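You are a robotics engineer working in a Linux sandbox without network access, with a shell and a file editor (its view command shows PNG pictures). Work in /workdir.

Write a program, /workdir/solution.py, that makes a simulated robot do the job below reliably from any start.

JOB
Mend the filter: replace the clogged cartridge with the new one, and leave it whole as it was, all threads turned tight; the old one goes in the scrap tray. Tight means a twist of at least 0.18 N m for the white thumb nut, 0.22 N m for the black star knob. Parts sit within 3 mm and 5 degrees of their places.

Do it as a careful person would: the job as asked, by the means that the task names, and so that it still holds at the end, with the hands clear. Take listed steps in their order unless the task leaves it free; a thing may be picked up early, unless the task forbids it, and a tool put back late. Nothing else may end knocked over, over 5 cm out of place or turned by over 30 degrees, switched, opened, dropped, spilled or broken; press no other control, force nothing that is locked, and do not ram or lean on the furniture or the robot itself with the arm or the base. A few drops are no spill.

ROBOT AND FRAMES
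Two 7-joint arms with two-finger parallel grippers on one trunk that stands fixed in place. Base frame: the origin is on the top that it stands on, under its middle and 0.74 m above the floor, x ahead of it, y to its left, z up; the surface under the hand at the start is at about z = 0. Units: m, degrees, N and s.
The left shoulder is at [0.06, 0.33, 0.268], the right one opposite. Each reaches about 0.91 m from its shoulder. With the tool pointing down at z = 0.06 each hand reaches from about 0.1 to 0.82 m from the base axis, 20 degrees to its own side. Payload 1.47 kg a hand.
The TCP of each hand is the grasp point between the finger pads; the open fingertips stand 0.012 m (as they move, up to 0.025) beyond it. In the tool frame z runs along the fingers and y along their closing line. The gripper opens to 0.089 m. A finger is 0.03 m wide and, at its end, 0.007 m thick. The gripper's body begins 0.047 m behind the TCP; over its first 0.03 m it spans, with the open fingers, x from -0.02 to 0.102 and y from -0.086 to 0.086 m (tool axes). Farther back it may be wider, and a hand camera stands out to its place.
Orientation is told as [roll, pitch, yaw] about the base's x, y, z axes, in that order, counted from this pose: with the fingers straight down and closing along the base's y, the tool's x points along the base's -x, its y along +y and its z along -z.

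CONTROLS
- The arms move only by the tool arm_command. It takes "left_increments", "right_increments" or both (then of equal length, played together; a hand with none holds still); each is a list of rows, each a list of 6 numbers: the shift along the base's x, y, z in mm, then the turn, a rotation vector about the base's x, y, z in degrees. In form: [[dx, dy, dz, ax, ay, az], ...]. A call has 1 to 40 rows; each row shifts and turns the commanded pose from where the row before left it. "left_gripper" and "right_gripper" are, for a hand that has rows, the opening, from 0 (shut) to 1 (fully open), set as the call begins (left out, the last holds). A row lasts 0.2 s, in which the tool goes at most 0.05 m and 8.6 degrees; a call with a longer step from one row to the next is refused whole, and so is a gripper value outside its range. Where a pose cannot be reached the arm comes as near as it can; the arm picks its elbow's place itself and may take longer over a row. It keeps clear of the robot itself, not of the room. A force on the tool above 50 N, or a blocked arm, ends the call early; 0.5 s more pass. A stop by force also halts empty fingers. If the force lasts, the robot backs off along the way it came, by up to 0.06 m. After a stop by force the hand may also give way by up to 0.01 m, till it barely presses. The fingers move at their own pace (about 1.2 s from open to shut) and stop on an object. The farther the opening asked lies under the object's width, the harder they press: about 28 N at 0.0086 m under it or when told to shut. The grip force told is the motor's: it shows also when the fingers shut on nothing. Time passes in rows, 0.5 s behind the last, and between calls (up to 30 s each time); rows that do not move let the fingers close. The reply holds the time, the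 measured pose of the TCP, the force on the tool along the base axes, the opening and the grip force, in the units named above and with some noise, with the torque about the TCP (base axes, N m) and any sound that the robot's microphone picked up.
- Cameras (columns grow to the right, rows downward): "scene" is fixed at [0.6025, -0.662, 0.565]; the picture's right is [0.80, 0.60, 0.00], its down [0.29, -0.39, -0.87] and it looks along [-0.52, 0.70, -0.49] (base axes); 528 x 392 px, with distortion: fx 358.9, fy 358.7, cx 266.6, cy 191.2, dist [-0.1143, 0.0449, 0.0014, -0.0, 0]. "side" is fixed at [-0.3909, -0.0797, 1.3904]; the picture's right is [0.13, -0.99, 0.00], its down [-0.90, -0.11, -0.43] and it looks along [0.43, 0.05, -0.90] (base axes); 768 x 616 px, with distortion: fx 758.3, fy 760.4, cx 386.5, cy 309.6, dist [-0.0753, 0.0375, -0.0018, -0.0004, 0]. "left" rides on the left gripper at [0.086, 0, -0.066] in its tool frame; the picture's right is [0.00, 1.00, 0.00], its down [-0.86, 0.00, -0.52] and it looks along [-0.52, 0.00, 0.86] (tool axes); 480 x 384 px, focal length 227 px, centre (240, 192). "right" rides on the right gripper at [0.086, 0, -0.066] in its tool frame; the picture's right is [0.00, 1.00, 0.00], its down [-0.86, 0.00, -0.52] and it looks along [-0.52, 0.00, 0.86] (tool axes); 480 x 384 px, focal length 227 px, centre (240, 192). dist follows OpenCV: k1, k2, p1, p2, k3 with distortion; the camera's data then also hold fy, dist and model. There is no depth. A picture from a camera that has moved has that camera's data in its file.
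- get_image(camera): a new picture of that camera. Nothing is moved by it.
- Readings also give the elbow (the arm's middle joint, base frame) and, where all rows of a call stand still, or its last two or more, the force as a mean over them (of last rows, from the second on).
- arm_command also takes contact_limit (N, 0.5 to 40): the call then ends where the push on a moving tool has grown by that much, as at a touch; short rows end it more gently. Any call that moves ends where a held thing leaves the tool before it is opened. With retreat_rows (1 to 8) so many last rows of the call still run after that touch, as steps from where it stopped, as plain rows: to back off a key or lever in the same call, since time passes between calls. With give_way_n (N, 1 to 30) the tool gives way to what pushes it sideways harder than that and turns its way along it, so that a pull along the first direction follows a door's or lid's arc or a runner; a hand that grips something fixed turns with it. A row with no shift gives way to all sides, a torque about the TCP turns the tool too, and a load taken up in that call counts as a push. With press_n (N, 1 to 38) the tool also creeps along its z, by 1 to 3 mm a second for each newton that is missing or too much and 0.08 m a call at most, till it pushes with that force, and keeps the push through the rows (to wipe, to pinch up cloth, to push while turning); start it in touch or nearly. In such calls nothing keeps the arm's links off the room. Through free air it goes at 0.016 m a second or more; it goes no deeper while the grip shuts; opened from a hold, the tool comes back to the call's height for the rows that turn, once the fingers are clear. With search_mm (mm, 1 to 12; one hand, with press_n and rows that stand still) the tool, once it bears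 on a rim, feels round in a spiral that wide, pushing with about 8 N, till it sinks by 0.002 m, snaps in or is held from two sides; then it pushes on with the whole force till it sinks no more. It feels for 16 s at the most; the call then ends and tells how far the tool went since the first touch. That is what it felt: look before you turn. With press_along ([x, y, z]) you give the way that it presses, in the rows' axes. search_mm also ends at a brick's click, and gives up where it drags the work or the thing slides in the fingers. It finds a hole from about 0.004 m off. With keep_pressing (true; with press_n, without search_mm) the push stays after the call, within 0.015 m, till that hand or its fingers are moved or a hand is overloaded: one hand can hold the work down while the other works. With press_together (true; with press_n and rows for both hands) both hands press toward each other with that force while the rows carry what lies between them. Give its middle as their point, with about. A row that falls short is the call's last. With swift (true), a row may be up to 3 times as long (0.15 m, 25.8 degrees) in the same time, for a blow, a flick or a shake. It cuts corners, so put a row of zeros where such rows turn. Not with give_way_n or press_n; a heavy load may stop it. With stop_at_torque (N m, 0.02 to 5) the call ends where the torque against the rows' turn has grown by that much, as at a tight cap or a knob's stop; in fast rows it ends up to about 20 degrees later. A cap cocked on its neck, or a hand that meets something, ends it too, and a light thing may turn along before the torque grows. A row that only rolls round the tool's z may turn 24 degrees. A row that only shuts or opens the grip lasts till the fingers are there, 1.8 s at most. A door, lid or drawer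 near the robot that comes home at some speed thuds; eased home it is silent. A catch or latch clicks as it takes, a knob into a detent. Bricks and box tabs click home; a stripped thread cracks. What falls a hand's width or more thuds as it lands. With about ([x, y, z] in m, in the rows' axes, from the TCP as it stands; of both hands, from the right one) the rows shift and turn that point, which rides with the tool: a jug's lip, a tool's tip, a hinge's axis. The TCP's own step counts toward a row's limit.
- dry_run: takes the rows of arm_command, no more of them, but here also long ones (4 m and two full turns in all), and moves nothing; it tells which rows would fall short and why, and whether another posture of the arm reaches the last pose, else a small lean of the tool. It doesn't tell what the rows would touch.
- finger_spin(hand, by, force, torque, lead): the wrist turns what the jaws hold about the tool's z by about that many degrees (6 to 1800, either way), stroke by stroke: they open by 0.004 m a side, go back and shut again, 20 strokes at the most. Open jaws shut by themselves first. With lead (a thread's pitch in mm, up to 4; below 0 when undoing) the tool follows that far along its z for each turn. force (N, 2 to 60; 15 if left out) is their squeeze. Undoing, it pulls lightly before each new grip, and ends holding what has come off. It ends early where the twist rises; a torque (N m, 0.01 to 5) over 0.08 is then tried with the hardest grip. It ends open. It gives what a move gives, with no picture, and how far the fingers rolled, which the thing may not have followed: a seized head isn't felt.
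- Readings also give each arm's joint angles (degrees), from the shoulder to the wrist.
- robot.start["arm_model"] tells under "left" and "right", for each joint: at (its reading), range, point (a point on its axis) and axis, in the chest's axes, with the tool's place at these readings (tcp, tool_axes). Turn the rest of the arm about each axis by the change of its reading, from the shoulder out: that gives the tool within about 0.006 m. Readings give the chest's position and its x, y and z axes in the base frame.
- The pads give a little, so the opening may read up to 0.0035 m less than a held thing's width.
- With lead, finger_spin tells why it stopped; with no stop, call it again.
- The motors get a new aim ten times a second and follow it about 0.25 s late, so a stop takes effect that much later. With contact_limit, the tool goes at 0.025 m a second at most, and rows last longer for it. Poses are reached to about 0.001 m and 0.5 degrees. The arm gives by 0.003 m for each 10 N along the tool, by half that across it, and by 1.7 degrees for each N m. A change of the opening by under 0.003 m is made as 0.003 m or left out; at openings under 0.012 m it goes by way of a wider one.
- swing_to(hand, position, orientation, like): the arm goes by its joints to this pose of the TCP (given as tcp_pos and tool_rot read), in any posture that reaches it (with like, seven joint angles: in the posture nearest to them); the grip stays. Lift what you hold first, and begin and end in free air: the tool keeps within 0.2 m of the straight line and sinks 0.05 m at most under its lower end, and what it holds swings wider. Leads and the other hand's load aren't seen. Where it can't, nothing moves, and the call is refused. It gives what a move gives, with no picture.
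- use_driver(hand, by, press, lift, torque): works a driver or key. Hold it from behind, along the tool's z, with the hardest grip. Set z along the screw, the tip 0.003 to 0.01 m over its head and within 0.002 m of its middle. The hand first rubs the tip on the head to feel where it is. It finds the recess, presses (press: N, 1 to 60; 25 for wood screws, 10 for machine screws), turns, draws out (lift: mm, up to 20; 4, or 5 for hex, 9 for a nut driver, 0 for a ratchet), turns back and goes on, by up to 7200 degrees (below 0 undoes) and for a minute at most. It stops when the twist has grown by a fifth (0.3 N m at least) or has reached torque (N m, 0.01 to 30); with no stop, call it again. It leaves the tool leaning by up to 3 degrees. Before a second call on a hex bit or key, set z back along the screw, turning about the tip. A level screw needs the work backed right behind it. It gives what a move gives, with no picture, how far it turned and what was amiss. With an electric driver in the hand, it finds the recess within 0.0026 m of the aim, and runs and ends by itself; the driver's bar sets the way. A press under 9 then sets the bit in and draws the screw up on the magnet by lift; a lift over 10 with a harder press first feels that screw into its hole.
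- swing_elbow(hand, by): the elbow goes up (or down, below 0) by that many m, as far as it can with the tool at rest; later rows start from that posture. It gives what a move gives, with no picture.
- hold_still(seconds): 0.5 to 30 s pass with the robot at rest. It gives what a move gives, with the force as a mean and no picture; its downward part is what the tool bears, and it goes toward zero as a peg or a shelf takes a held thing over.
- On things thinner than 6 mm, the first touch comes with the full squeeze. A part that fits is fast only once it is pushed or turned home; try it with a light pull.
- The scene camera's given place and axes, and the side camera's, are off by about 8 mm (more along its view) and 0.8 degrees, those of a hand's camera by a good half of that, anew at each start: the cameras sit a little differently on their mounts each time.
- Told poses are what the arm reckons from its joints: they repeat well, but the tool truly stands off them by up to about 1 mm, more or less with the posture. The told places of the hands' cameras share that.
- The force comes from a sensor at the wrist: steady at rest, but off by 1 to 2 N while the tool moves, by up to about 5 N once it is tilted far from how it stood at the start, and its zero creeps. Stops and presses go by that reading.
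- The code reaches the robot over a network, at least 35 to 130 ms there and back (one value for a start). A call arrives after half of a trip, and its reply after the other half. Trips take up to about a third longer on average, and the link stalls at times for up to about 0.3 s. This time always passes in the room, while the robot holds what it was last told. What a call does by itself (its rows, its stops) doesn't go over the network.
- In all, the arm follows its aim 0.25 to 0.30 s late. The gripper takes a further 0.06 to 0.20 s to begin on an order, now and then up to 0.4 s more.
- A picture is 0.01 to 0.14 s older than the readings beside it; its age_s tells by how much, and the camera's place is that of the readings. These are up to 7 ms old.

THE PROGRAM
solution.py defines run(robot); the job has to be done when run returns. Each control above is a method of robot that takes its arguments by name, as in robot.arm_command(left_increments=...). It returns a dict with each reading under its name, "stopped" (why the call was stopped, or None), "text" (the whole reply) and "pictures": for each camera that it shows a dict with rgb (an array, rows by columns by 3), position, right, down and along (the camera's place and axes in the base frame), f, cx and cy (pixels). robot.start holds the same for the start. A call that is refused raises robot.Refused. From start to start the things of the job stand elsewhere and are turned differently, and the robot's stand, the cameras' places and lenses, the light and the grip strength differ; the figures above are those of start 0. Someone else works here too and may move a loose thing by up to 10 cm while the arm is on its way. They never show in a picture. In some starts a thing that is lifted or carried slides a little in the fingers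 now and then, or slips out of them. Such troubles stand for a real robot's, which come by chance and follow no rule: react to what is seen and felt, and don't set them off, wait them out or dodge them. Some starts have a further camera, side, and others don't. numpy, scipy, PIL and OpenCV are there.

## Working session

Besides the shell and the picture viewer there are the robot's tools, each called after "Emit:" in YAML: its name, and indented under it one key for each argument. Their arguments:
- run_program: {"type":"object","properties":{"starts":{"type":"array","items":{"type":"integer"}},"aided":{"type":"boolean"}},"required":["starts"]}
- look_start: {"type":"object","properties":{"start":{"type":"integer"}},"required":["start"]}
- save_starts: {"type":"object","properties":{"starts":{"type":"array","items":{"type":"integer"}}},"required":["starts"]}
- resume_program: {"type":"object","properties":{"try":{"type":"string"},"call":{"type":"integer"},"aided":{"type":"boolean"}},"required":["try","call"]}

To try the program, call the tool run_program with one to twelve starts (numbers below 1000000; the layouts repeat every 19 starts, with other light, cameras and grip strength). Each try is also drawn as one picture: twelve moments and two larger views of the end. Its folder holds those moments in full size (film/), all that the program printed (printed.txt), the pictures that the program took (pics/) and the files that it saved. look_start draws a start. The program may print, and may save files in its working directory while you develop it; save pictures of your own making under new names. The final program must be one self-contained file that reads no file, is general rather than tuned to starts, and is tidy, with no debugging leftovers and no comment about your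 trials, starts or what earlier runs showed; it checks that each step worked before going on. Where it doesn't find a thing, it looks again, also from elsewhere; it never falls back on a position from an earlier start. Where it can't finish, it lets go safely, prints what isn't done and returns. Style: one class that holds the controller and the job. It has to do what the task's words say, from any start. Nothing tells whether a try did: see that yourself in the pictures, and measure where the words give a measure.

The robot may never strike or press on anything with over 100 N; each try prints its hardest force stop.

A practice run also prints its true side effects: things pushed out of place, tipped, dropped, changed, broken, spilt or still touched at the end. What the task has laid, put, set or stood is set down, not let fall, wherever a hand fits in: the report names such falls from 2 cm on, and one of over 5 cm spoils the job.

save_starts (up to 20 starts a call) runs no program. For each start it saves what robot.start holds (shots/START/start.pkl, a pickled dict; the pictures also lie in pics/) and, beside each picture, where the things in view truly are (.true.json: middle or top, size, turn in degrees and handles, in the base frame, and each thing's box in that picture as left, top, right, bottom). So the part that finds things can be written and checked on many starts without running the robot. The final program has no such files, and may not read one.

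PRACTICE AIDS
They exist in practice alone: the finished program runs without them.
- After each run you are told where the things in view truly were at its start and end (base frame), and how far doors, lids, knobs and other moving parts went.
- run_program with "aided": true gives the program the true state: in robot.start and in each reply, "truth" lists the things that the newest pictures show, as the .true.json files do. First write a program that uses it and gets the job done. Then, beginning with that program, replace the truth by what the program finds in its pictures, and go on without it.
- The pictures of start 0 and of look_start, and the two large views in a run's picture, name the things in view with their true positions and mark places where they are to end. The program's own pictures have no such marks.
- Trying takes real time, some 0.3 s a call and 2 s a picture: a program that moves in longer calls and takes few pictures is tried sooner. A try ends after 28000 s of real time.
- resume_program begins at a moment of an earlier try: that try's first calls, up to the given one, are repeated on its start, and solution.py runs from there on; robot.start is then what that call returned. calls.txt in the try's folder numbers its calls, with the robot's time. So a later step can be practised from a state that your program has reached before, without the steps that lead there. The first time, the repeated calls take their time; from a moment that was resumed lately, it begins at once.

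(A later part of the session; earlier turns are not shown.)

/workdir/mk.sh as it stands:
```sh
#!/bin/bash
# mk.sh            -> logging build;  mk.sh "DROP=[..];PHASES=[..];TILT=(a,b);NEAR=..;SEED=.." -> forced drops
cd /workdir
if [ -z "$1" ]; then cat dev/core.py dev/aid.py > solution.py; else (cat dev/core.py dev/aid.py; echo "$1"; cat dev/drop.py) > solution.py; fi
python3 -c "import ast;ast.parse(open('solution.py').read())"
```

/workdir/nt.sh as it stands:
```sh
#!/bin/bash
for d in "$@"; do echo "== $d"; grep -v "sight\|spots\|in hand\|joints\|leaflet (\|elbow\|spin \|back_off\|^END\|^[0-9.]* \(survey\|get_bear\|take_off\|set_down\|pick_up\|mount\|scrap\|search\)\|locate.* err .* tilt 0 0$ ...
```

Emit:
run_program:
  starts: [41,43,44,45,46,47,48,49,50,51,52,53]
  aided: true

```text
start 41: the program ran to its end; ended at 1128 s after 257 calls; force stops 0; side effects: none; picture: runs/035_start41/film.png
truly, at the start (base frame, m): cartridge middle [0.182, -0.316, 0.03], turned 140.0 degrees; clear filter bell middle [0.22, -0.03, 0.091], turned -90.0 degrees; white thumb nut middle [0.22, -0.03, 0.104], turned -90.0 degrees; black star knob middle [0.22, -0.03, 0.161], turned -90.0 degrees; clogged cartridge middle [0.22, -0.03, 0.064], turned -90.0 degrees; filter scrap top [0.24, 0.305, 0.004], turned -90.0 degrees; leaflet middle [0.462, -0.34, 0.133], turned -108.0 degrees; scrap tray middle [0.24, 0.305, 0.015], turned -90.0 degrees
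truly, at the end (base frame, m): cartridge middle [0.22, -0.03, 0.064], turned -171.0 degrees; clear filter bell middle [0.219, -0.03, 0.091], turned -29.0 degrees; white thumb nut middle [0.22, -0.03, 0.104], turned 117.0 degrees; black star knob middle [0.22, -0.03, 0.161], turned 89.0 degrees; clogged cartridge middle [0.248, 0.304, 0.034], turned -29.0 degrees; filter scrap top [0.24, 0.305, 0.004], turned -90.0 degrees

start 43: the program ran to its end; ended at 1121 s after 255 calls; force stops 0; side effects: none; picture: runs/035_start43/film.png
truly, at the start (base frame, m): cartridge middle [0.215, -0.269, 0.03], turned -119.0 degrees; clear filter bell middle [0.22, -0.03, 0.091], turned -90.0 degrees; white thumb nut middle [0.22, -0.03, 0.104], turned -90.0 degrees; black star knob middle [0.22, -0.03, 0.161], turned -90.0 degrees; clogged cartridge middle [0.22, -0.03, 0.064], turned -90.0 degrees; filter scrap top [0.24, 0.305, 0.004], turned -90.0 degrees; leaflet middle [0.479, -0.108, 0.133], turned -94.0 degrees
truly, at the end (base frame, m): cartridge middle [0.22, -0.03, 0.064], turned -79.0 degrees; clear filter bell middle [0.22, -0.029, 0.091], turned -28.0 degrees; white thumb nut middle [0.22, -0.03, 0.104], turned 89.0 degrees; black star knob middle [0.22, -0.03, 0.161], turned 70.0 degrees; clogged cartridge middle [0.242, 0.31, 0.034], turned -156.0 degrees; filter scrap top [0.24, 0.305, 0.004], turned -90.0 degrees

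start 44: the program ran to its end; ended at 1150 s after 258 calls; force stops 0; side effects: none; picture: runs/035_start44/film.png
truly, at the start (base frame, m): cartridge middle [0.255, -0.208, 0.03], turned -50.0 degrees; clear filter bell middle [0.22, -0.03, 0.091], turned -90.0 degrees; white thumb nut middle [0.22, -0.03, 0.104], turned -90.0 degrees; black star knob middle [0.22, -0.03, 0.161], turned -90.0 degrees; clogged cartridge middle [0.22, -0.03, 0.064], turned -90.0 degrees; filter scrap top [0.24, 0.305, 0.004], turned -90.0 degrees; leaflet middle [0.464, -0.34, 0.133], turned -82.0 degrees
truly, at the end (base frame, m): cartridge middle [0.22, -0.03, 0.064], turned -179.0 degrees; clear filter bell middle [0.219, -0.03, 0.091], turned -85.0 degrees; white thumb nut middle [0.22, -0.03, 0.104], turned 80.0 degrees; black star knob middle [0.22, -0.03, 0.161], turned 52.0 degrees; clogged cartridge middle [0.247, 0.305, 0.034], turned -55.0 degrees; filter scrap top [0.24, 0.305, 0.004], turned -90.0 degrees

start 45: the program ran to its end; ended at 1098 s after 225 calls; force stops 0; side effects: none; picture: runs/035_start45/film.png
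truly, at the start (base frame, m): cartridge middle [0.193, -0.249, 0.03], turned -59.0 degrees; clear filter bell middle [0.22, -0.03, 0.091], turned -90.0 degrees; white thumb nut middle [0.22, -0.03, 0.104], turned -90.0 degrees; black star knob middle [0.22, -0.03, 0.161], turned -90.0 degrees; clogged cartridge middle [0.22, -0.03, 0.064], turned -90.0 degrees; filter scrap top [0.24, 0.305, 0.004], turned -90.0 degrees; leaflet middle [0.481, -0.198, 0.133], turned -96.0 degrees; scrap tray middle [0.24, 0.305, 0.015], turned -90.0 degrees
truly, at the end (base frame, m): cartridge middle [0.22, -0.03, 0.064], turned -158.0 degrees; clear filter bell middle [0.22, -0.03, 0.091], turned -89.0 degrees; white thumb nut middle [0.22, -0.03, 0.104], turned 80.0 degrees; black star knob middle [0.22, -0.03, 0.161], turned 59.0 degrees; clogged cartridge middle [0.247, 0.304, 0.034], turned -29.0 degrees; filter scrap top [0.24, 0.305, 0.004], turned -90.0 degrees

start 46: the program ran to its end; ended at 1099 s after 228 calls; force stops 0; side effects: none; picture: runs/035_start46/film.png
truly, at the start (base frame, m): cartridge middle [0.265, -0.12, 0.03], turned -121.0 degrees; clear filter bell middle [0.22, 0.02, 0.091], turned -90.0 degrees; white thumb nut middle [0.22, 0.02, 0.104], turned -90.0 degrees; black star knob middle [0.22, 0.02, 0.161], turned -90.0 degrees; clogged cartridge middle [0.22, 0.02, 0.064], turned -90.0 degrees; filter scrap top [0.24, 0.355, 0.004], turned -90.0 degrees; leaflet middle [0.493, -0.199, 0.133], turned -104.0 degrees; scrap tray middle [0.24, 0.355, 0.015], turned -90.0 degrees
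truly, at the end (base frame, m): cartridge middle [0.22, 0.02, 0.064], turned -125.0 degrees; clear filter bell middle [0.219, 0.02, 0.091], turned -88.0 degrees; white thumb nut middle [0.22, 0.02, 0.104], turned 86.0 degrees; black star knob middle [0.22, 0.02, 0.161], turned 42.0 degrees; clogged cartridge middle [0.251, 0.358, 0.034], turned -50.0 degrees; filter scrap top [0.24, 0.355, 0.004], turned -90.0 degrees

start 47: the program ran to its end; ended at 1205 s after 239 calls; force stops 0; side effects: none; picture: runs/035_start47/film.png
truly, at the start (base frame, m): cartridge middle [0.336, -0.159, 0.03], turned 90.0 degrees; clear filter bell middle [0.247, -0.078, 0.091], turned -45.0 degrees; white thumb nut middle [0.247, -0.078, 0.104], turned -45.0 degrees; black star knob middle [0.247, -0.078, 0.161], turned -45.0 degrees; clogged cartridge middle [0.247, -0.078, 0.064], turned -45.0 degrees; filter scrap top [0.025, 0.173, 0.004], turned -45.0 degrees; leaflet middle [0.489, 0.025, 0.133], turned -37.0 degrees
truly, at the end (base frame, m): cartridge middle [0.247, -0.077, 0.064], turned 21.0 degrees; clear filter bell middle [0.248, -0.078, 0.091], turned -45.0 degrees; white thumb nut middle [0.247, -0.078, 0.104], turned 97.0 degrees; black star knob middle [0.247, -0.078, 0.161], turned -57.0 degrees; clogged cartridge middle [0.027, 0.172, 0.034], turned -124.0 degrees; filter scrap top [0.025, 0.173, 0.004], turned -45.0 degrees

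start 48: the program ran to its end; ended at 1119 s after 245 calls; force stops 0; side effects: none; picture: runs/035_start48/film.png
truly, at the start (base frame, m): cartridge middle [0.328, -0.203, 0.03], turned 8.0 degrees; clear filter bell middle [0.247, -0.078, 0.091], turned -45.0 degrees; white thumb nut middle [0.247, -0.078, 0.104], turned -45.0 degrees; black star knob middle [0.247, -0.078, 0.161], turned -45.0 degrees; clogged cartridge middle [0.247, -0.078, 0.064], turned -45.0 degrees; filter scrap top [0.025, 0.173, 0.004], turned -45.0 degrees; leaflet middle [0.481, -0.04, 0.133], turned -54.0 degrees
truly, at the end (base frame, m): cartridge middle [0.248, -0.078, 0.064], turned -52.0 degrees; clear filter bell middle [0.248, -0.078, 0.091], turned -45.0 degrees; white thumb nut middle [0.247, -0.078, 0.104], turned 103.0 degrees; black star knob middle [0.247, -0.078, 0.161], turned 82.0 degrees; clogged cartridge middle [0.026, 0.169, 0.034], turned -95.0 degrees; filter scrap top [0.025, 0.173, 0.004], turned -45.0 degrees

start 49: the program ran to its end; ended at 1083 s after 227 calls; force stops 0; side effects: none; picture: runs/035_start49/film.png
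truly, at the start (base frame, m): cartridge middle [0.271, -0.145, 0.03], turned -101.0 degrees; clear filter bell middle [0.22, -0.03, 0.091], turned -90.0 degrees; white thumb nut middle [0.22, -0.03, 0.104], turned -90.0 degrees; black star knob middle [0.22, -0.03, 0.161], turned -90.0 degrees; clogged cartridge middle [0.22, -0.03, 0.064], turned -90.0 degrees; filter scrap top [0.24, 0.305, 0.004], turned -90.0 degrees; leaflet middle [0.504, -0.178, 0.133], turned -103.0 degrees; scrap tray middle [0.24, 0.305, 0.015], turned -90.0 degrees
truly, at the end (base frame, m): cartridge middle [0.22, -0.03, 0.064], turned -112.0 degrees; clear filter bell middle [0.221, -0.029, 0.091], turned -88.0 degrees; white thumb nut middle [0.22, -0.03, 0.104], turned 78.0 degrees; black star knob middle [0.22, -0.03, 0.161], turned 59.0 degrees; clogged cartridge middle [0.248, 0.31, 0.034], turned -85.0 degrees; filter scrap top [0.24, 0.305, 0.004], turned -90.0 degrees

start 50: the program ran to its end; ended at 1098 s after 227 calls; force stops 0; side effects: none; picture: runs/035_start50/film.png
truly, at the start (base frame, m): cartridge middle [0.282, -0.193, 0.03], turned -70.0 degrees; clear filter bell middle [0.22, -0.03, 0.091], turned -90.0 degrees; white thumb nut middle [0.22, -0.03, 0.104], turned -90.0 degrees; black star knob middle [0.22, -0.03, 0.161], turned -90.0 degrees; clogged cartridge middle [0.22, -0.03, 0.064], turned -90.0 degrees; filter scrap top [0.24, 0.305, 0.004], turned -90.0 degrees; leaflet middle [0.459, -0.321, 0.133], turned -97.0 degrees
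truly, at the end (base frame, m): cartridge middle [0.22, -0.03, 0.064], turned 170.0 degrees; clear filter bell middle [0.22, -0.03, 0.091], turned -89.0 degrees; white thumb nut middle [0.22, -0.03, 0.104], turned -98.0 degrees; black star knob middle [0.22, -0.03, 0.161], turned 63.0 degrees; clogged cartridge middle [0.243, 0.301, 0.034], turned -60.0 degrees; filter scrap top [0.24, 0.305, 0.004], turned -90.0 degrees

start 51: the program ran to its end; ended at 1166 s after 252 calls; force stops 0; side effects: none; picture: runs/035_start51/film.png
truly, at the start (base frame, m): cartridge middle [0.358, -0.32, 0.03], turned -16.0 degrees; clear filter bell middle [0.247, -0.078, 0.091], turned -45.0 degrees; white thumb nut middle [0.247, -0.078, 0.104], turned -45.0 degrees; black star knob middle [0.247, -0.078, 0.161], turned -45.0 degrees; clogged cartridge middle [0.247, -0.078, 0.064], turned -45.0 degrees; filter scrap top [0.025, 0.173, 0.004], turned -45.0 degrees; leaflet middle [0.565, -0.059, 0.133], turned -61.0 degrees
truly, at the end (base frame, m): cartridge middle [0.248, -0.078, 0.064], turned -126.0 degrees; clear filter bell middle [0.248, -0.077, 0.091], turned -45.0 degrees; white thumb nut middle [0.247, -0.078, 0.104], turned 110.0 degrees; black star knob middle [0.247, -0.078, 0.161], turned 42.0 degrees; clogged cartridge middle [0.031, 0.169, 0.034], turned -45.0 degrees; filter scrap top [0.025, 0.173, 0.004], turned -45.0 degrees

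start 52: the program ran to its end; ended at 1161 s after 274 calls; force stops 0; side effects: none; picture: runs/035_start52/film.png
truly, at the start (base frame, m): cartridge middle [0.142, -0.152, 0.03], turned 112.0 degrees; clear filter bell middle [0.22, -0.03, 0.091], turned -90.0 degrees; white thumb nut middle [0.22, -0.03, 0.104], turned -90.0 degrees; black star knob middle [0.22, -0.03, 0.161], turned -90.0 degrees; clogged cartridge middle [0.22, -0.03, 0.064], turned -90.0 degrees; filter scrap top [0.24, 0.305, 0.004], turned -90.0 degrees; leaflet middle [0.488, -0.2, 0.133], turned -90.0 degrees
truly, at the end (base frame, m): cartridge middle [0.219, -0.03, 0.064], turned 62.0 degrees; clear filter bell middle [0.22, -0.03, 0.091], turned -90.0 degrees; white thumb nut middle [0.22, -0.03, 0.104], turned 41.0 degrees; black star knob middle [0.22, -0.03, 0.161], turned 58.0 degrees; clogged cartridge middle [0.24, 0.305, 0.034], turned -70.0 degrees; filter scrap top [0.24, 0.305, 0.004], turned -90.0 degrees

start 53: the program ran to its end; ended at 1087 s after 232 calls; force stops 0; side effects: none; picture: runs/035_start53/film.png
truly, at the start (base frame, m): cartridge middle [0.285, -0.182, 0.03], turned -16.0 degrees; clear filter bell middle [0.22, -0.03, 0.091], turned -90.0 degrees; white thumb nut middle [0.22, -0.03, 0.104], turned -90.0 degrees; black star knob middle [0.22, -0.03, 0.161], turned -90.0 degrees; clogged cartridge middle [0.22, -0.03, 0.064], turned -90.0 degrees; filter scrap top [0.24, 0.305, 0.004], turned -90.0 degrees; leaflet middle [0.445, -0.264, 0.133], turned -94.0 degrees; scrap tray middle [0.24, 0.305, 0.015], turned -90.0 degrees
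truly, at the end (base frame, m): cartridge middle [0.22, -0.031, 0.064], turned -146.0 degrees; clear filter bell middle [0.22, -0.03, 0.091], turned -89.0 degrees; white thumb nut middle [0.22, -0.03, 0.104], turned 82.0 degrees; black star knob middle [0.22, -0.03, 0.161], turned 59.0 degrees; clogged cartridge middle [0.25, 0.305, 0.034], turned -69.0 degrees; filter scrap top [0.24, 0.305, 0.004], turned -90.0 degrees
```

```bash
cd /workdir; W=175 ./nt.sh runs/035_* | awk '!s[$0]++'; cat runs/035_*/printed.txt | head
```

```text
== runs/035_start41
    837.6 MOVED clear filter bell [0.444, -0.005, 0.057] [0.489, -0.031, 0.057] 0 tcp [ 0.4433 -0.004   0.1595]
    837.6 locate bell [0.04] [0.489, -0.031, 0.057] 0
TROUBLE pick_up the bell is not where it should be
    855.8 examine bell [ 0.4873 -0.0307  0.103 ] [278.7    0.44] [ 0.4879 -0.0307 -0.0008] [0. 0. 1.] tilt 0 [[0.489, -0.031, 0.057], 0]
    855.8 FOUND bell [ 0.4879 -0.0307 -0.0008] [0. 0. 1.] err [-1.1  0.3 -1.3] tilt 0 0
    946.5 SEARCHED knob None [ 0.2205 -0.0295  0.1856]
== runs/035_start43
    656.5 swing off [ 76.   1.   0. 121.  -0.  58.  16.] [ 45.6   0.8  30.7 120.9  -0.4  58.5  16.6] 0.0005687337203951362
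    853.3 MOVED clear filter bell [0.396, 0.194, 0.057] [0.467, 0.21, 0.057] 0 tcp [0.3971 0.1946 0.1603]
    853.3 locate bell [0.03] [0.467, 0.21, 0.057] 0
    868.2 examine bell [0.4682 0.21   0.103 ] [326.92   0.48] [ 0.4672  0.2116 -0.0002] [ 0. -0.  1.] tilt 0 [[0.467, 0.21, 0.057], 0]
    868.2 FOUND bell [ 0.4672  0.2116 -0.0002] [ 0. -0.  1.] err [ 0.2  1.6 -0.7] tilt 0 0
== runs/035_start44
    893.2 arm_command STOPPED stopped in row 3 (left hand): it sank and bears again, or is held from two sides; the commanded pose is now the measured one [ 0.2186 -0.0284  0.
    893.2 SEARCHED bell stopped in row 3 (left hand): it sank and bears again, or is held from two sides; the commanded pose is now the measured one [ 0.2186 -0.0284  0.1574]
    907.2 MOVED black star knob [0.371, 0.095, 0.014] [0.44, 0.058, 0.014] 0 tcp [0.3704 0.0953 0.0731]
    907.2 locate knob [0.02] [0.44, 0.058, 0.014] 0
TROUBLE pick_up the knob is not where it should be
    932.1 examine knob [0.4395 0.0618 0.016 ] [182.17   0.55] [0.4394 0.0584 0.0017] [0. 0. 1.] tilt 0 [[0.44, 0.058, 0.014], 0]
    932.1 FOUND knob [0.4394 0.0584 0.0017] [0. 0. 1.] err [-0.6  0.4  1.7] tilt 0 0
== runs/035_start45
    270.5 SLID before knob [-0.1  1.   4.4] 1
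    276.9 SLID after knob [0.6 0.6 4.9] 1
== runs/035_start46
    632.9 arm_command STOPPED stopped in row 3 (left hand): it sank and bears again, or is held from two sides; the commanded pose is now the measured one [0.2202 0.0189 0.086
    632.9 SEARCHED new cartridge stopped in row 3 (left hand): it sank and bears again, or is held from two sides; the commanded pose is now the measured one [0.2202 0.0189 0.
    864.4 SLID after bell [-0.2 -0.3  4.8] 0
    880.3 arm_command STOPPED stopped in row 3 (left hand): it sank and bears again, or is held from two sides; the commanded pose is now the measured one [0.2192 0.0206 0.158
    880.3 SEARCHED bell stopped in row 3 (left hand): it sank and bears again, or is held from two sides; the commanded pose is now the measured one [0.2192 0.0206 0.1585]
    887.2 arm_command STOPPED stopped in row 3 (left hand): it sank and bears again, or is held from two sides; the commanded pose is now the measured one [0.2187 0.0203 0.158
    887.2 SEARCHED bell stopped in row 3 (left hand): it sank and bears again, or is held from two sides; the commanded pose is now the measured one [0.2187 0.0203 0.1583]
== runs/035_start47
    728.7 SEARCHED new cartridge None [ 0.2473 -0.0791  0.0843]
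    776.0 arm_command STOPPED stopped in row 3 (right hand): it sank and bears again, or is held from two sides; the commanded pose is now the measured one [ 0.2474 -0.0791  0
    776.0 SEARCHED nut stopped in row 3 (right hand): it sank and bears again, or is held from two sides; the commanded pose is now the measured one [ 0.2474 -0.0791  0.1321]
    1022.1 SEARCHED knob None [ 0.2478 -0.0783  0.1858]
== runs/035_start48
    570.3 SLID before nut [-0.9 -0.1  4.2] 1
    584.4 SLID after nut [-0.7 -0.4  4.6] 0
== runs/035_start49
    270.8 SLID before knob [0.2 0.3 3.2] 1
    532.8 SLID before nut [ 0.7 -0.1 -3.5] 0
    541.9 SLID after nut [ 0.4  0.3 -3.2] 0
    669.3 arm_command STOPPED stopped in row 3 (left hand): it sank and bears again, or is held from two sides; the commanded pose is now the measured one [ 0.2194 -0.0285  0.
    669.3 SEARCHED nut stopped in row 3 (left hand): it sank and bears again, or is held from two sides; the commanded pose is now the measured one [ 0.2194 -0.0285  0.1315]
== runs/035_start50
== runs/035_start51
    751.6 arm_command STOPPED stopped in row 3 (right hand): it sank and bears again, or is held from two sides; the commanded pose is now the measured one [ 0.2474 -0.0781  0
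    751.6 SEARCHED nut stopped in row 3 (right hand): it sank and bears again, or is held from two sides; the commanded pose is now the measured one [ 0.2474 -0.0781  0.1316]
    986.3 arm_command STOPPED stopped in row 3 (right hand): it sank and bears again, or is held from two sides; the commanded pose is now the measured one [ 0.2474 -0.0777  0
    986.3 SEARCHED knob stopped in row 3 (right hand): it sank and bears again, or is held from two sides; the commanded pose is now the measured one [ 0.2474 -0.0777  0.1855]
== runs/035_start52
    650.6 MOVED white thumb nut [0.47, 0.12, 0.01] [0.446, 0.093, 0.01] 0 tcp [0.4698 0.1193 0.0724]
    650.6 locate nut [0.15] [0.446, 0.093, 0.01] 0
TROUBLE pick_up the nut is not where it should be
    656.9 MOVED white thumb nut [0.446, 0.093, 0.01] [0.406, 0.048, 0.01] 0 tcp [0.5171 0.1463 0.2465]
    679.9 examine nut [0.2715 0.033  0.012 ] [88.95  0.28] [0.2626 0.0248 0.0042] [ 0.  0. -1.] tilt 180 [[0.406, 0.048, 0.01], 0]
    706.4 examine nut [0.4053 0.0484 0.012 ] [324.47   0.53] [0.4065 0.048  0.0006] [0. 0. 1.] tilt 0 [[0.406, 0.048, 0.01], 0]
    706.4 FOUND nut [0.4065 0.048  0.0006] [0. 0. 1.] err [0.5 0.  0.6] tilt 0 0
== runs/035_start53
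```

```bash
cd /workdir && cp dev/core.py dev/core_e.py && ./mk.sh "DROP=['knob','bell','nut','old cartridge','new cartridge'];PHASES=['off','on'];TILT=(0,25);NEAR=0.08;SEED=3"
```

```text
(no output)
```

Emit:
run_program:
  starts: [0,3,4,7,10,16,17,18]
  aided: true

```text
start 0: the program ran to its end; ended at 677 s after 254 calls; force stops 0; side effects: filter bell on the floor; picture: runs/036_start0/film.png
truly, at the start (base frame, m): cartridge middle [0.094, -0.097, 0.03], turned -177.0 degrees; clear filter bell middle [0.22, -0.03, 0.091], turned -90.0 degrees; white thumb nut middle [0.22, -0.03, 0.104], turned -90.0 degrees; black star knob middle [0.22, -0.03, 0.161], turned -90.0 degrees; clogged cartridge middle [0.22, -0.03, 0.064], turned -90.0 degrees; filter scrap top [0.24, 0.305, 0.004], turned -90.0 degrees; leaflet middle [0.468, -0.165, 0.133], turned -90.0 degrees
truly, at the end (base frame, m): cartridge middle [0.094, -0.097, 0.03], turned -177.0 degrees; clear filter bell middle [-0.743, -1.25, -0.691], turned 99.0 degrees; white thumb nut middle [0.22, -0.03, 0.104], turned -90.0 degrees; black star knob middle [0.371, 0.145, 0.014], turned 174.0 degrees; clogged cartridge middle [0.22, -0.03, 0.064], turned -90.0 degrees; filter scrap top [0.24, 0.305, 0.004], turned -90.0 degrees
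Stopped: the bell is nowhere to be seen. Not done: bell to the table, nut to the table, old cartridge to the tray, new cartridge to the filter, nut to the filter, bell to the filter, knob to the filter

start 3: the program ran to its end; ended at 2278 s after 909 calls; force stops 0; side effects: filter bell was dropped, not set down; filter clogged was dropped, not set down; picture: runs/036_start3/film.png
truly, at the start (base frame, m): cartridge middle [0.182, -0.316, 0.03], turned 140.0 degrees; clear filter bell middle [0.22, -0.03, 0.091], turned -90.0 degrees; white thumb nut middle [0.22, -0.03, 0.104], turned -90.0 degrees; black star knob middle [0.22, -0.03, 0.161], turned -90.0 degrees; clogged cartridge middle [0.22, -0.03, 0.064], turned -90.0 degrees; filter scrap top [0.24, 0.305, 0.004], turned -90.0 degrees; leaflet middle [0.462, -0.34, 0.133], turned -108.0 degrees; scrap tray middle [0.24, 0.305, 0.015], turned -90.0 degrees
truly, at the end (base frame, m): cartridge middle [0.22, -0.03, 0.064], turned -125.0 degrees; clear filter bell middle [0.291, 0.079, 0.048], turned 33.0 degrees; white thumb nut middle [0.22, -0.03, 0.104], turned 88.0 degrees; black star knob middle [0.393, 0.045, 0.014], turned 60.0 degrees; clogged cartridge middle [0.246, 0.3, 0.034], turned -14.0 degrees; filter scrap top [0.239, 0.312, 0.004], turned -89.0 degrees
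Stopped: the bell could not be brought to the filter: there is no free way for the arm. Not done: bell to the filter, knob to the filter

start 4: the program ran to its end; ended at 2006 s after 749 calls; force stops 0; side effects: filter clogged was dropped, not set down; filter bell was dropped, not set down; picture: runs/036_start4/film.png
truly, at the start (base frame, m): cartridge middle [0.248, 0.069, 0.03], turned 3.0 degrees; clear filter bell middle [0.177, -0.064, 0.091], turned 135.0 degrees; white thumb nut middle [0.177, -0.064, 0.104], turned 135.0 degrees; black star knob middle [0.177, -0.064, 0.161], turned 135.0 degrees; clogged cartridge middle [0.177, -0.064, 0.064], turned 135.0 degrees; filter scrap top [0.4, -0.315, 0.004], turned 135.0 degrees; scrap tray middle [0.4, -0.315, 0.015], turned 135.0 degrees
truly, at the end (base frame, m): cartridge middle [0.177, -0.063, 0.064], turned -91.0 degrees; clear filter bell middle [0.581, -0.073, 0.049], turned -16.0 degrees; white thumb nut middle [0.177, -0.064, 0.104], turned 125.0 degrees; black star knob middle [0.374, -0.089, 0.014], turned -12.0 degrees; clogged cartridge middle [0.396, -0.321, 0.034], turned 90.0 degrees; filter scrap top [0.402, -0.317, 0.004], turned 133.0 degrees
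Stopped: the bell could not be brought to the filter: the bell cannot be reached. Not done: bell to the filter, knob to the filter

start 7: the program ran to its end; ended at 2200 s after 791 calls; force stops 0; side effects: none; picture: runs/036_start7/film.png
truly, at the start (base frame, m): cartridge middle [0.193, -0.249, 0.03], turned -59.0 degrees; clear filter bell middle [0.22, -0.03, 0.091], turned -90.0 degrees; white thumb nut middle [0.22, -0.03, 0.104], turned -90.0 degrees; black star knob middle [0.22, -0.03, 0.161], turned -90.0 degrees; clogged cartridge middle [0.22, -0.03, 0.064], turned -90.0 degrees; filter scrap top [0.24, 0.305, 0.004], turned -90.0 degrees; leaflet middle [0.481, -0.198, 0.133], turned -96.0 degrees
truly, at the end (base frame, m): cartridge middle [0.219, -0.03, 0.064], turned 31.0 degrees; clear filter bell middle [0.592, 0.238, 0.057], turned -79.0 degrees; white thumb nut middle [0.22, -0.03, 0.104], turned -38.0 degrees; black star knob middle [0.354, 0.132, 0.014], turned 38.0 degrees; clogged cartridge middle [0.25, 0.305, 0.034], turned -75.0 degrees; filter scrap top [0.24, 0.305, 0.004], turned -90.0 degrees
Stopped: the bell could not be brought to the filter: there is no free way for the arm. Not done: bell to the filter, knob to the filter
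The arm is not back at rest: there is no free way for the arm

start 10: the program ran to its end; ended at 2493 s after 944 calls; force stops 0; side effects: filter clogged was dropped, not set down; picture: runs/036_start10/film.png
truly, at the start (base frame, m): cartridge middle [0.328, -0.203, 0.03], turned 8.0 degrees; clear filter bell middle [0.247, -0.078, 0.091], turned -45.0 degrees; white thumb nut middle [0.247, -0.078, 0.104], turned -45.0 degrees; black star knob middle [0.247, -0.078, 0.161], turned -45.0 degrees; clogged cartridge middle [0.247, -0.078, 0.064], turned -45.0 degrees; filter scrap top [0.025, 0.173, 0.004], turned -45.0 degrees; leaflet middle [0.481, -0.04, 0.133], turned -54.0 degrees
truly, at the end (base frame, m): cartridge middle [0.247, -0.078, 0.064], turned 29.0 degrees; clear filter bell middle [0.247, -0.078, 0.091], turned 12.0 degrees; white thumb nut middle [0.247, -0.078, 0.104], turned -172.0 degrees; black star knob middle [0.247, -0.078, 0.161], turned 5.0 degrees; clogged cartridge middle [0.047, 0.186, 0.034], turned -100.0 degrees; filter scrap top [0.034, 0.187, 0.004], turned -40.0 degrees

start 16: the program ran to its end; ended at 3309 s after 1358 calls; force stops 0; side effects: filter clogged was dropped, not set down; picture: runs/036_start16/film.png
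truly, at the start (base frame, m): cartridge middle [0.371, -0.173, 0.03], turned 163.0 degrees; clear filter bell middle [0.247, -0.078, 0.091], turned -45.0 degrees; white thumb nut middle [0.247, -0.078, 0.104], turned -45.0 degrees; black star knob middle [0.247, -0.078, 0.161], turned -45.0 degrees; clogged cartridge middle [0.247, -0.078, 0.064], turned -45.0 degrees; filter scrap top [0.025, 0.173, 0.004], turned -45.0 degrees; leaflet middle [0.468, 0.04, 0.133], turned -46.0 degrees
truly, at the end (base frame, m): cartridge middle [0.248, -0.078, 0.064], turned 160.0 degrees; clear filter bell middle [0.248, -0.078, 0.091], turned -93.0 degrees; white thumb nut middle [0.247, -0.078, 0.104], turned 112.0 degrees; black star knob middle [0.247, -0.078, 0.161], turned -87.0 degrees; clogged cartridge middle [0.031, 0.187, 0.034], turned -25.0 degrees; filter scrap top [0.026, 0.175, 0.004], turned -45.0 degrees

start 17: the program ran to its end; ended at 733 s after 256 calls; force stops 0; side effects: none; picture: runs/036_start17/film.png
truly, at the start (base frame, m): cartridge middle [0.138, -0.198, 0.03], turned -174.0 degrees; clear filter bell middle [0.22, 0.02, 0.091], turned -90.0 degrees; white thumb nut middle [0.22, 0.02, 0.104], turned -90.0 degrees; black star knob middle [0.22, 0.02, 0.161], turned -90.0 degrees; clogged cartridge middle [0.22, 0.02, 0.064], turned -90.0 degrees; filter scrap top [0.24, 0.355, 0.004], turned -90.0 degrees; leaflet middle [0.436, -0.232, 0.133], turned -103.0 degrees; scrap tray middle [0.24, 0.355, 0.015], turned -90.0 degrees
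truly, at the end (base frame, m): cartridge middle [0.138, -0.198, 0.03], turned -174.0 degrees; clear filter bell middle [0.334, 0.269, 0.049], turned 107.0 degrees; white thumb nut middle [0.22, 0.02, 0.104], turned -90.0 degrees; black star knob middle [0.187, 0.193, 0.017], turned -152.0 degrees; clogged cartridge middle [0.22, 0.02, 0.064], turned -90.0 degrees; filter scrap top [0.238, 0.356, 0.004], turned -90.0 degrees
Stopped: the bell could not be brought to the table: the bell cannot be reached. Not done: bell to the table, nut to the table, old cartridge to the tray, new cartridge to the filter, nut to the filter, bell to the filter, knob to the filter

start 18: the program ran to its end; ended at 2522 s after 1073 calls; force stops 0; side effects: filter cartridge on the floor; picture: runs/036_start18/film.png
truly, at the start (base frame, m): cartridge middle [0.137, -0.179, 0.03], turned 76.0 degrees; clear filter bell middle [0.22, -0.03, 0.091], turned -90.0 degrees; white thumb nut middle [0.22, -0.03, 0.104], turned -90.0 degrees; black star knob middle [0.22, -0.03, 0.161], turned -90.0 degrees; clogged cartridge middle [0.22, -0.03, 0.064], turned -90.0 degrees; filter scrap top [0.24, 0.305, 0.004], turned -90.0 degrees; leaflet middle [0.426, -0.335, 0.133], turned -91.0 degrees
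truly, at the end (base frame, m): cartridge middle [-2.222, -1.665, -0.712], turned -144.0 degrees; clear filter bell middle [0.462, -0.033, 0.057], turned -155.0 degrees; white thumb nut middle [0.347, 0.127, 0.01], turned -113.0 degrees; black star knob middle [0.397, 0.043, 0.014], turned -25.0 degrees; clogged cartridge middle [0.246, 0.316, 0.034], turned -106.0 degrees; filter scrap top [0.239, 0.315, 0.004], turned -89.0 degrees
Stopped: the new cartridge could not be brought to the filter: the new cartridge cannot be reached. Not done: new cartridge to the filter, nut to the filter, bell to the filter, knob to the filter
```

```bash
cd /workdir; for s in 7 3 4 17; do W=200 ./nt.sh runs/036_start$s | grep -v "SEARCHED\|STOPPED\|HEARD\|SLID" | awk '/BRING bell/{p=NR} {a[NR]=$0} END{print a[1]; for(i=p;i<=NR&&i<p+26;i++)print a[i]}'; done
```

```text
== runs/036_start7
1620.1 BRING bell filter
    1646.8 FORCED DROP bell [0.4187 0.1031 0.2421] 24
TROUBLE mount forced drop
    1674.6 examine bell [0.5825 0.2337 0.043 ] [26.45  0.18] [0.6133 0.1436 0.0669] [-0.2   0.93 -0.32] tilt 109 [[0.592, 0.238, 0.057], 180]
    1700.0 examine bell [0.5695 0.2216 0.103 ] [26.18  0.18] [0.6057 0.1332 0.0283] [-0.12  0.99  0.  ] tilt 90 [[0.592, 0.238, 0.057], 180]
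    1735.7 examine bell [0.5901 0.1957 0.103 ] [94.45  0.28] [0.5926 0.2387 0.1148] [-0. -0. -1.] tilt 180 [[0.592, 0.238, 0.057], 180]
    1759.5 examine bell [ 0.0399 -0.0048  0.103 ] [2.48 0.15] [-0.046  -0.016   0.1178] [ 0.77  0.02 -0.64] tilt 129 [[0.592, 0.238, 0.057], 180]
TROUBLE search there is no free way for the arm
    1809.2 examine bell [0.5882 0.2368 0.043 ] [25.85  0.18] [0.6116 0.1424 0.0648] [-0.18  0.94 -0.3 ] tilt 108 [[0.592, 0.238, 0.057], 180]
    1838.1 examine bell [ 0.039  -0.0061  0.103 ] [-0.57  0.14] [-0.0389  0.0121  0.1228] [ 0.7  -0.25 -0.67] tilt 132 [[0.592, 0.238, 0.057], 180]
    1869.0 examine bell [0.5901 0.1957 0.103 ] [27.88  0.18] [0.6236 0.1395 0.0292] [-0.29  0.96  0.  ] tilt 90 [[0.592, 0.238, 0.057], 180]
    1923.5 examine bell [0.6   0.25  0.103] [66.71  0.25] [0.6816 0.2564 0.0675] [-0.85 -0.17 -0.49] tilt 119 [[0.592, 0.238, 0.057], 180]
    1949.5 examine bell [0.5634 0.2152 0.103 ] [104.27   0.3 ] [0.594  0.2368 0.116 ] [-0.02  0.01 -1.  ] tilt 179 [[0.592, 0.238, 0.057], 180]
    1949.5 FOUND bell [0.594  0.2368 0.116 ] [-0.021   0.0067 -0.9998] err [ 0.8 -0.8  2.5] tilt 179 180
TROUBLE pick_up the bell cannot be reached
    1995.5 examine bell [0.5965 0.2377 0.043 ] [29.77  0.18] [0.6046 0.1601 0.0839] [-0.12  0.75 -0.65] tilt 130 [[0.592, 0.238, 0.057], 180]
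    2025.7 examine bell [0.594  0.2726 0.103 ] [36.67  0.2 ] [0.6602 0.1614 0.0315] [-0.67  0.75  0.  ] tilt 90 [[0.592, 0.238, 0.057], 180]
TROUBLE search there is no free way for the arm
    2087.4 examine bell [0.5968 0.2378 0.043 ] [13.89  0.16] [0.6047 0.1484 0.0786] [-0.12  0.88 -0.46] tilt 117 [[0.592, 0.238, 0.057], 180]
    2119.8 examine bell [0.594  0.2726 0.103 ] [35.41  0.19] [0.6546 0.1573 0.0318] [-0.62  0.78  0.  ] tilt 90 [[0.592, 0.238, 0.057], 180]
    2138.5 examine bell [-0.1008 -0.0135  0.103 ] [0. 0.] [-0.1188 -0.0369  0.0058] [ 0. -0.  1.] tilt 0 [[0.592, 0.238, 0.057], 180]
    2185.5 LONG PLAN 249 7 [0.2896 0.3094 0.6199] [-0.2028  0.0299  0.1417]
    2199.6 examine bell [-0.1281  0.0098  0.043 ] [47.6   0.26] [-0.1187  0.0097  0.1568] [ 0.78 -0.23 -0.58] tilt 126 [[0.592, 0.238, 0.057], 180]
    2199.6 FOUND bell [-0.1187  0.0097  0.1568] [ 0.7805 -0.2253 -0.5831] err [-666.6 -241.    66.9] tilt 126 180
TROUBLE pick_up the bell cannot be reached
TROUBLE pick_up the bell cannot be reached
== runs/036_start3
1805.8 BRING bell filter
    1831.9 FORCED DROP bell [0.2684 0.0405 0.2887] 13
TROUBLE mount forced drop
    1834.9 MOVED scrap tray [0.24, 0.305, 0.015] [0.239, 0.312, 0.015] 0 tcp [0.2959 0.0869 0.2461]
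    1853.0 examine bell [0.2939 0.1241 0.043 ] [143.19   0.33] [0.2687 0.0616 0.0907] [ 0.24  0.7  -0.67] tilt 132 [[0.284, 0.104, 0.049], 132]
    1877.2 examine bell [0.3123 0.0931 0.103 ] [122.97   0.32] [0.2731 0.0628 0.09  ] [ 0.2   0.7  -0.69] tilt 134 [[0.284, 0.104, 0.049], 132]
    1897.9 examine bell [-0.0908 -0.0282  0.043 ] [0. 0.] [-0.1139 -0.045   0.001 ] [ 0. -0.  1.] tilt 0 [[0.284, 0.104, 0.049], 132]
    1908.3 examine bell [ 0.043  -0.0043  0.103 ] [3.07 0.15] [ 0.0102 -0.0006  0.0082] [ 0.06 -0.09  0.99] tilt 6 [[0.284, 0.104, 0.049], 132]
    1925.0 FOUND bell [0.2687 0.0616 0.0907] [ 0.2418  0.7011 -0.6708] err [-1.6 -2.8  3.8] tilt 132 132
    1934.5 locate bell [0.33] err [ 0.  -2.4  3.8] tilt 132 132
    1939.5 MOVED clear filter bell [0.284, 0.104, 0.049] [0.28, 0.101, 0.048] 131 tcp [0.2992 0.1523 0.0694]
    1939.5 locate bell [0.35] [0.28, 0.101, 0.048] 131
TROUBLE pick_up the bell is not where it should be
    1966.5 examine bell [0.2957 0.1209 0.043 ] [185.44   0.38] [0.2576 0.0646 0.0866] [ 0.38  0.64 -0.67] tilt 132 [[0.28, 0.101, 0.048], 131]
    1966.5 FOUND bell [0.2576 0.0646 0.0866] [ 0.3788  0.6381 -0.6703] err [-1.  -0.4  0.8] tilt 132 131
    1982.7 locate bell [0.35] err [-0.4 -1.9  0.8] tilt 132 131
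    1986.0 MOVED clear filter bell [0.28, 0.101, 0.048] [0.279, 0.097, 0.048] 131 tcp [0.3064 0.1438 0.0694]
    1986.0 locate bell [0.33, 0.32] err [ 0.1 -0.5  0.8] tilt 132 131
TROUBLE pick_up something keeps the fingers from the bell
    1998.0 MOVED clear filter bell [0.279, 0.097, 0.048] [0.289, 0.085, 0.048] 131 tcp [0.3127 0.0593 0.2456]
    2017.1 examine bell [0.2913 0.1117 0.043 ] [210.64   0.41] [0.2901 0.0436 0.0891] [-0.01  0.73 -0.69] tilt 133 [[0.289, 0.085, 0.048], 131]
    2017.1 FOUND bell [0.2901 0.0436 0.0891] [-0.0112  0.727  -0.6866] err [ 0.5 -0.3  2.3] tilt 133 131
    2037.9 locate bell [0.33] err [ 0.5 -0.7  2.3] tilt 133 131
    2040.4 locate bell [0.32, 0.3] err [-0.  -0.6  2.3] tilt 133 131
TROUBLE pick_up something keeps the fingers from the bell
    2066.8 examine bell [0.2972 0.102  0.043 ] [74.81  0.24] [0.2484 0.0082 0.0327] [0.44 0.9  0.  ] tilt 90 [[0.291, 0.079, 0.048], 131]
== runs/036_start4
1569.7 BRING bell filter
    1592.8 FORCED DROP bell [0.4558 0.0208 0.2303] 17
TROUBLE mount forced drop
    1619.6 examine bell [ 0.5984 -0.0828  0.043 ] [170.75   0.37] [ 0.5492 -0.0458  0.0902] [ 0.56 -0.45 -0.69] tilt 134 [[0.581, -0.073, 0.049], 132]
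    1619.6 FOUND bell [ 0.5492 -0.0458  0.0902] [ 0.5649 -0.4526 -0.69  ] err [0.1 1.6 2.2] tilt 134 132
TROUBLE pick_up the bell cannot be reached
TROUBLE pick_up the bell cannot be reached
    1663.4 examine bell [ 0.6002 -0.0891  0.043 ] [67.23  0.23] [0.5834 0.0065 0.0004] [ 0.24 -0.95  0.19] tilt 79 [[0.581, -0.073, 0.049], 132]
    1703.9 examine bell [ 0.5706 -0.103   0.103 ] [167.45   0.39] [ 0.5457 -0.0483  0.0895] [ 0.6  -0.42 -0.68] tilt 133 [[0.581, -0.073, 0.049], 132]
    1703.9 FOUND bell [ 0.5457 -0.0483  0.0895] [ 0.6005 -0.4204 -0.6802] err [-1.4  0.9  2.1] tilt 133 132
TROUBLE pick_up the bell cannot be reached
TROUBLE pick_up the bell cannot be reached
TROUBLE pick_up the bell cannot be reached
    1747.2 examine bell [ 0.6019 -0.0876  0.043 ] [37.01  0.19] [ 0.5646 -0.0083  0.0384] [ 0.37 -0.93  0.  ] tilt 90 [[0.581, -0.073, 0.049], 132]
    1788.2 examine bell [ 0.5671 -0.1032  0.103 ] [41.91  0.21] [0.6083 0.0024 0.0803] [-0.12 -0.87 -0.48] tilt 119 [[0.581, -0.073, 0.049], 132]
    1822.5 examine bell [ 0.566  -0.0253  0.103 ] [145.9    0.35] [ 0.5473 -0.0471  0.0898] [ 0.58 -0.44 -0.69] tilt 133 [[0.581, -0.073, 0.049], 132]
    1878.9 examine bell [ 0.5416 -0.0657  0.103 ] [24.96  0.17] [ 0.5756 -0.0535  0.0006] [-0.13 -0.13  0.98] tilt 11 [[0.581, -0.073, 0.049], 132]
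    1878.9 FOUND bell [ 0.5473 -0.0471  0.0898] [ 0.5825 -0.4367 -0.6856] err [-0.8  1.2  2. ] tilt 133 132
TROUBLE pick_up the bell cannot be reached
TROUBLE pick_up the bell cannot be reached
TROUBLE pick_up the bell cannot be reached
    1922.2 examine bell [ 0.6022 -0.0881  0.043 ] [200.01   0.4 ] [ 0.5474 -0.0474  0.0885] [ 0.59 -0.46 -0.67] tilt 132 [[0.581, -0.073, 0.049], 132]
    1951.2 examine bell [ 0.5933 -0.0503  0.103 ] [175.58   0.41] [ 0.5478 -0.0474  0.0897] [ 0.58 -0.46 -0.68] tilt 133 [[0.581, -0.073, 0.049], 132]
    1989.3 examine bell [ 0.5188 -0.0676  0.103 ] [9.29 0.16] [ 0.6019 -0.0906  0.0255] [-0.59  0.47  0.66] tilt 49 [[0.581, -0.073, 0.049], 132]
    1989.3 FOUND bell [ 0.5478 -0.0474  0.0897] [ 0.5767 -0.4566 -0.6774] err [-0.6 -0.2  2.5] tilt 133 132
TROUBLE pick_up the bell cannot be reached
== runs/036_start17
306.6 BRING bell table
    345.0 FORCED DROP bell [0.4463 0.0922 0.2286] 5
TROUBLE set_down forced drop
    347.7 MOVED black star knob [0.333, 0.174, 0.014] [0.187, 0.193, 0.017] 58 tcp [0.4929 0.066  0.2465]
    365.9 examine bell [0.3242 0.2586 0.043 ] [159.99   0.35] [0.3739 0.2736 0.088 ] [-0.73 -0.09 -0.67] tilt 132 [[0.334, 0.269, 0.049], 132]
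    389.2 examine bell [0.3723 0.2104 0.103 ] [140.17   0.36] [0.3753 0.268  0.0904] [-0.73 -0.04 -0.69] tilt 133 [[0.334, 0.269, 0.049], 132]
    389.2 FOUND bell [0.3753 0.268  0.0904] [-0.725  -0.0373 -0.6877] err [ 0.3 -3.2  2.5] tilt 133 132
TROUBLE pick_up the bell cannot be reached
TROUBLE pick_up the bell cannot be reached
    424.9 examine bell [0.3158 0.2658 0.043 ] [182.65   0.38] [0.3741 0.2707 0.0888] [-0.73 -0.05 -0.68] tilt 133 [[0.334, 0.269, 0.049], 132]
    446.6 examine bell [0.3513 0.257  0.103 ] [149.09   0.37] [0.3747 0.2698 0.0935] [-0.71 -0.05 -0.71] tilt 135 [[0.334, 0.269, 0.049], 132]
    464.4 FOUND bell [0.3741 0.2707 0.0888] [-0.7286 -0.0548 -0.6827] err [-1.1 -1.4  1.2] tilt 133 132
TROUBLE pick_up the bell cannot be reached
TROUBLE pick_up the bell cannot be reached
TROUBLE pick_up the bell cannot be reached
    488.1 examine bell [0.3161 0.2652 0.043 ] [182.19   0.38] [0.3743 0.2707 0.0892] [-0.73 -0.05 -0.69] tilt 133 [[0.334, 0.269, 0.049], 132]
    510.6 examine bell [0.3495 0.2567 0.103 ] [146.61   0.36] [0.3748 0.2695 0.0934] [-0.71 -0.05 -0.7 ] tilt 135 [[0.334, 0.269, 0.049], 132]
    548.2 examine bell [0.2926 0.2519 0.043 ] [162.58   0.35] [0.3744 0.273  0.0876] [-0.74 -0.09 -0.67] tilt 132 [[0.334, 0.269, 0.049], 132]
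    569.6 examine bell [0.2672 0.2203 0.103 ] [194.24   0.46] [0.3758 0.2729 0.0847] [-0.75 -0.08 -0.66] tilt 131 [[0.334, 0.269, 0.049], 132]
    569.6 FOUND bell [0.3758 0.2729 0.0847] [-0.7495 -0.0751 -0.6577] err [-0.6 -0.3 -1.5] tilt 131 132
TROUBLE pick_up the bell cannot be reached
TROUBLE pick_up the bell cannot be reached
TROUBLE pick_up the bell cannot be reached
    602.4 examine bell [0.3162 0.2657 0.043 ] [165.18   0.36] [0.374  0.2712 0.0889] [-0.73 -0.04 -0.69] tilt 133 [[0.334, 0.269, 0.049], 132]
    624.3 examine bell [0.3498 0.2579 0.103 ] [139.97   0.35] [0.3741 0.2696 0.0932] [-0.7  -0.05 -0.71] tilt 135 [[0.334, 0.269, 0.049], 132]
    669.9 examine bell [0.2929 0.2514 0.043 ] [152.95   0.35] [0.3746 0.2728 0.0891] [-0.73 -0.05 -0.69] tilt 133 [[0.334, 0.269, 0.049], 132]
```

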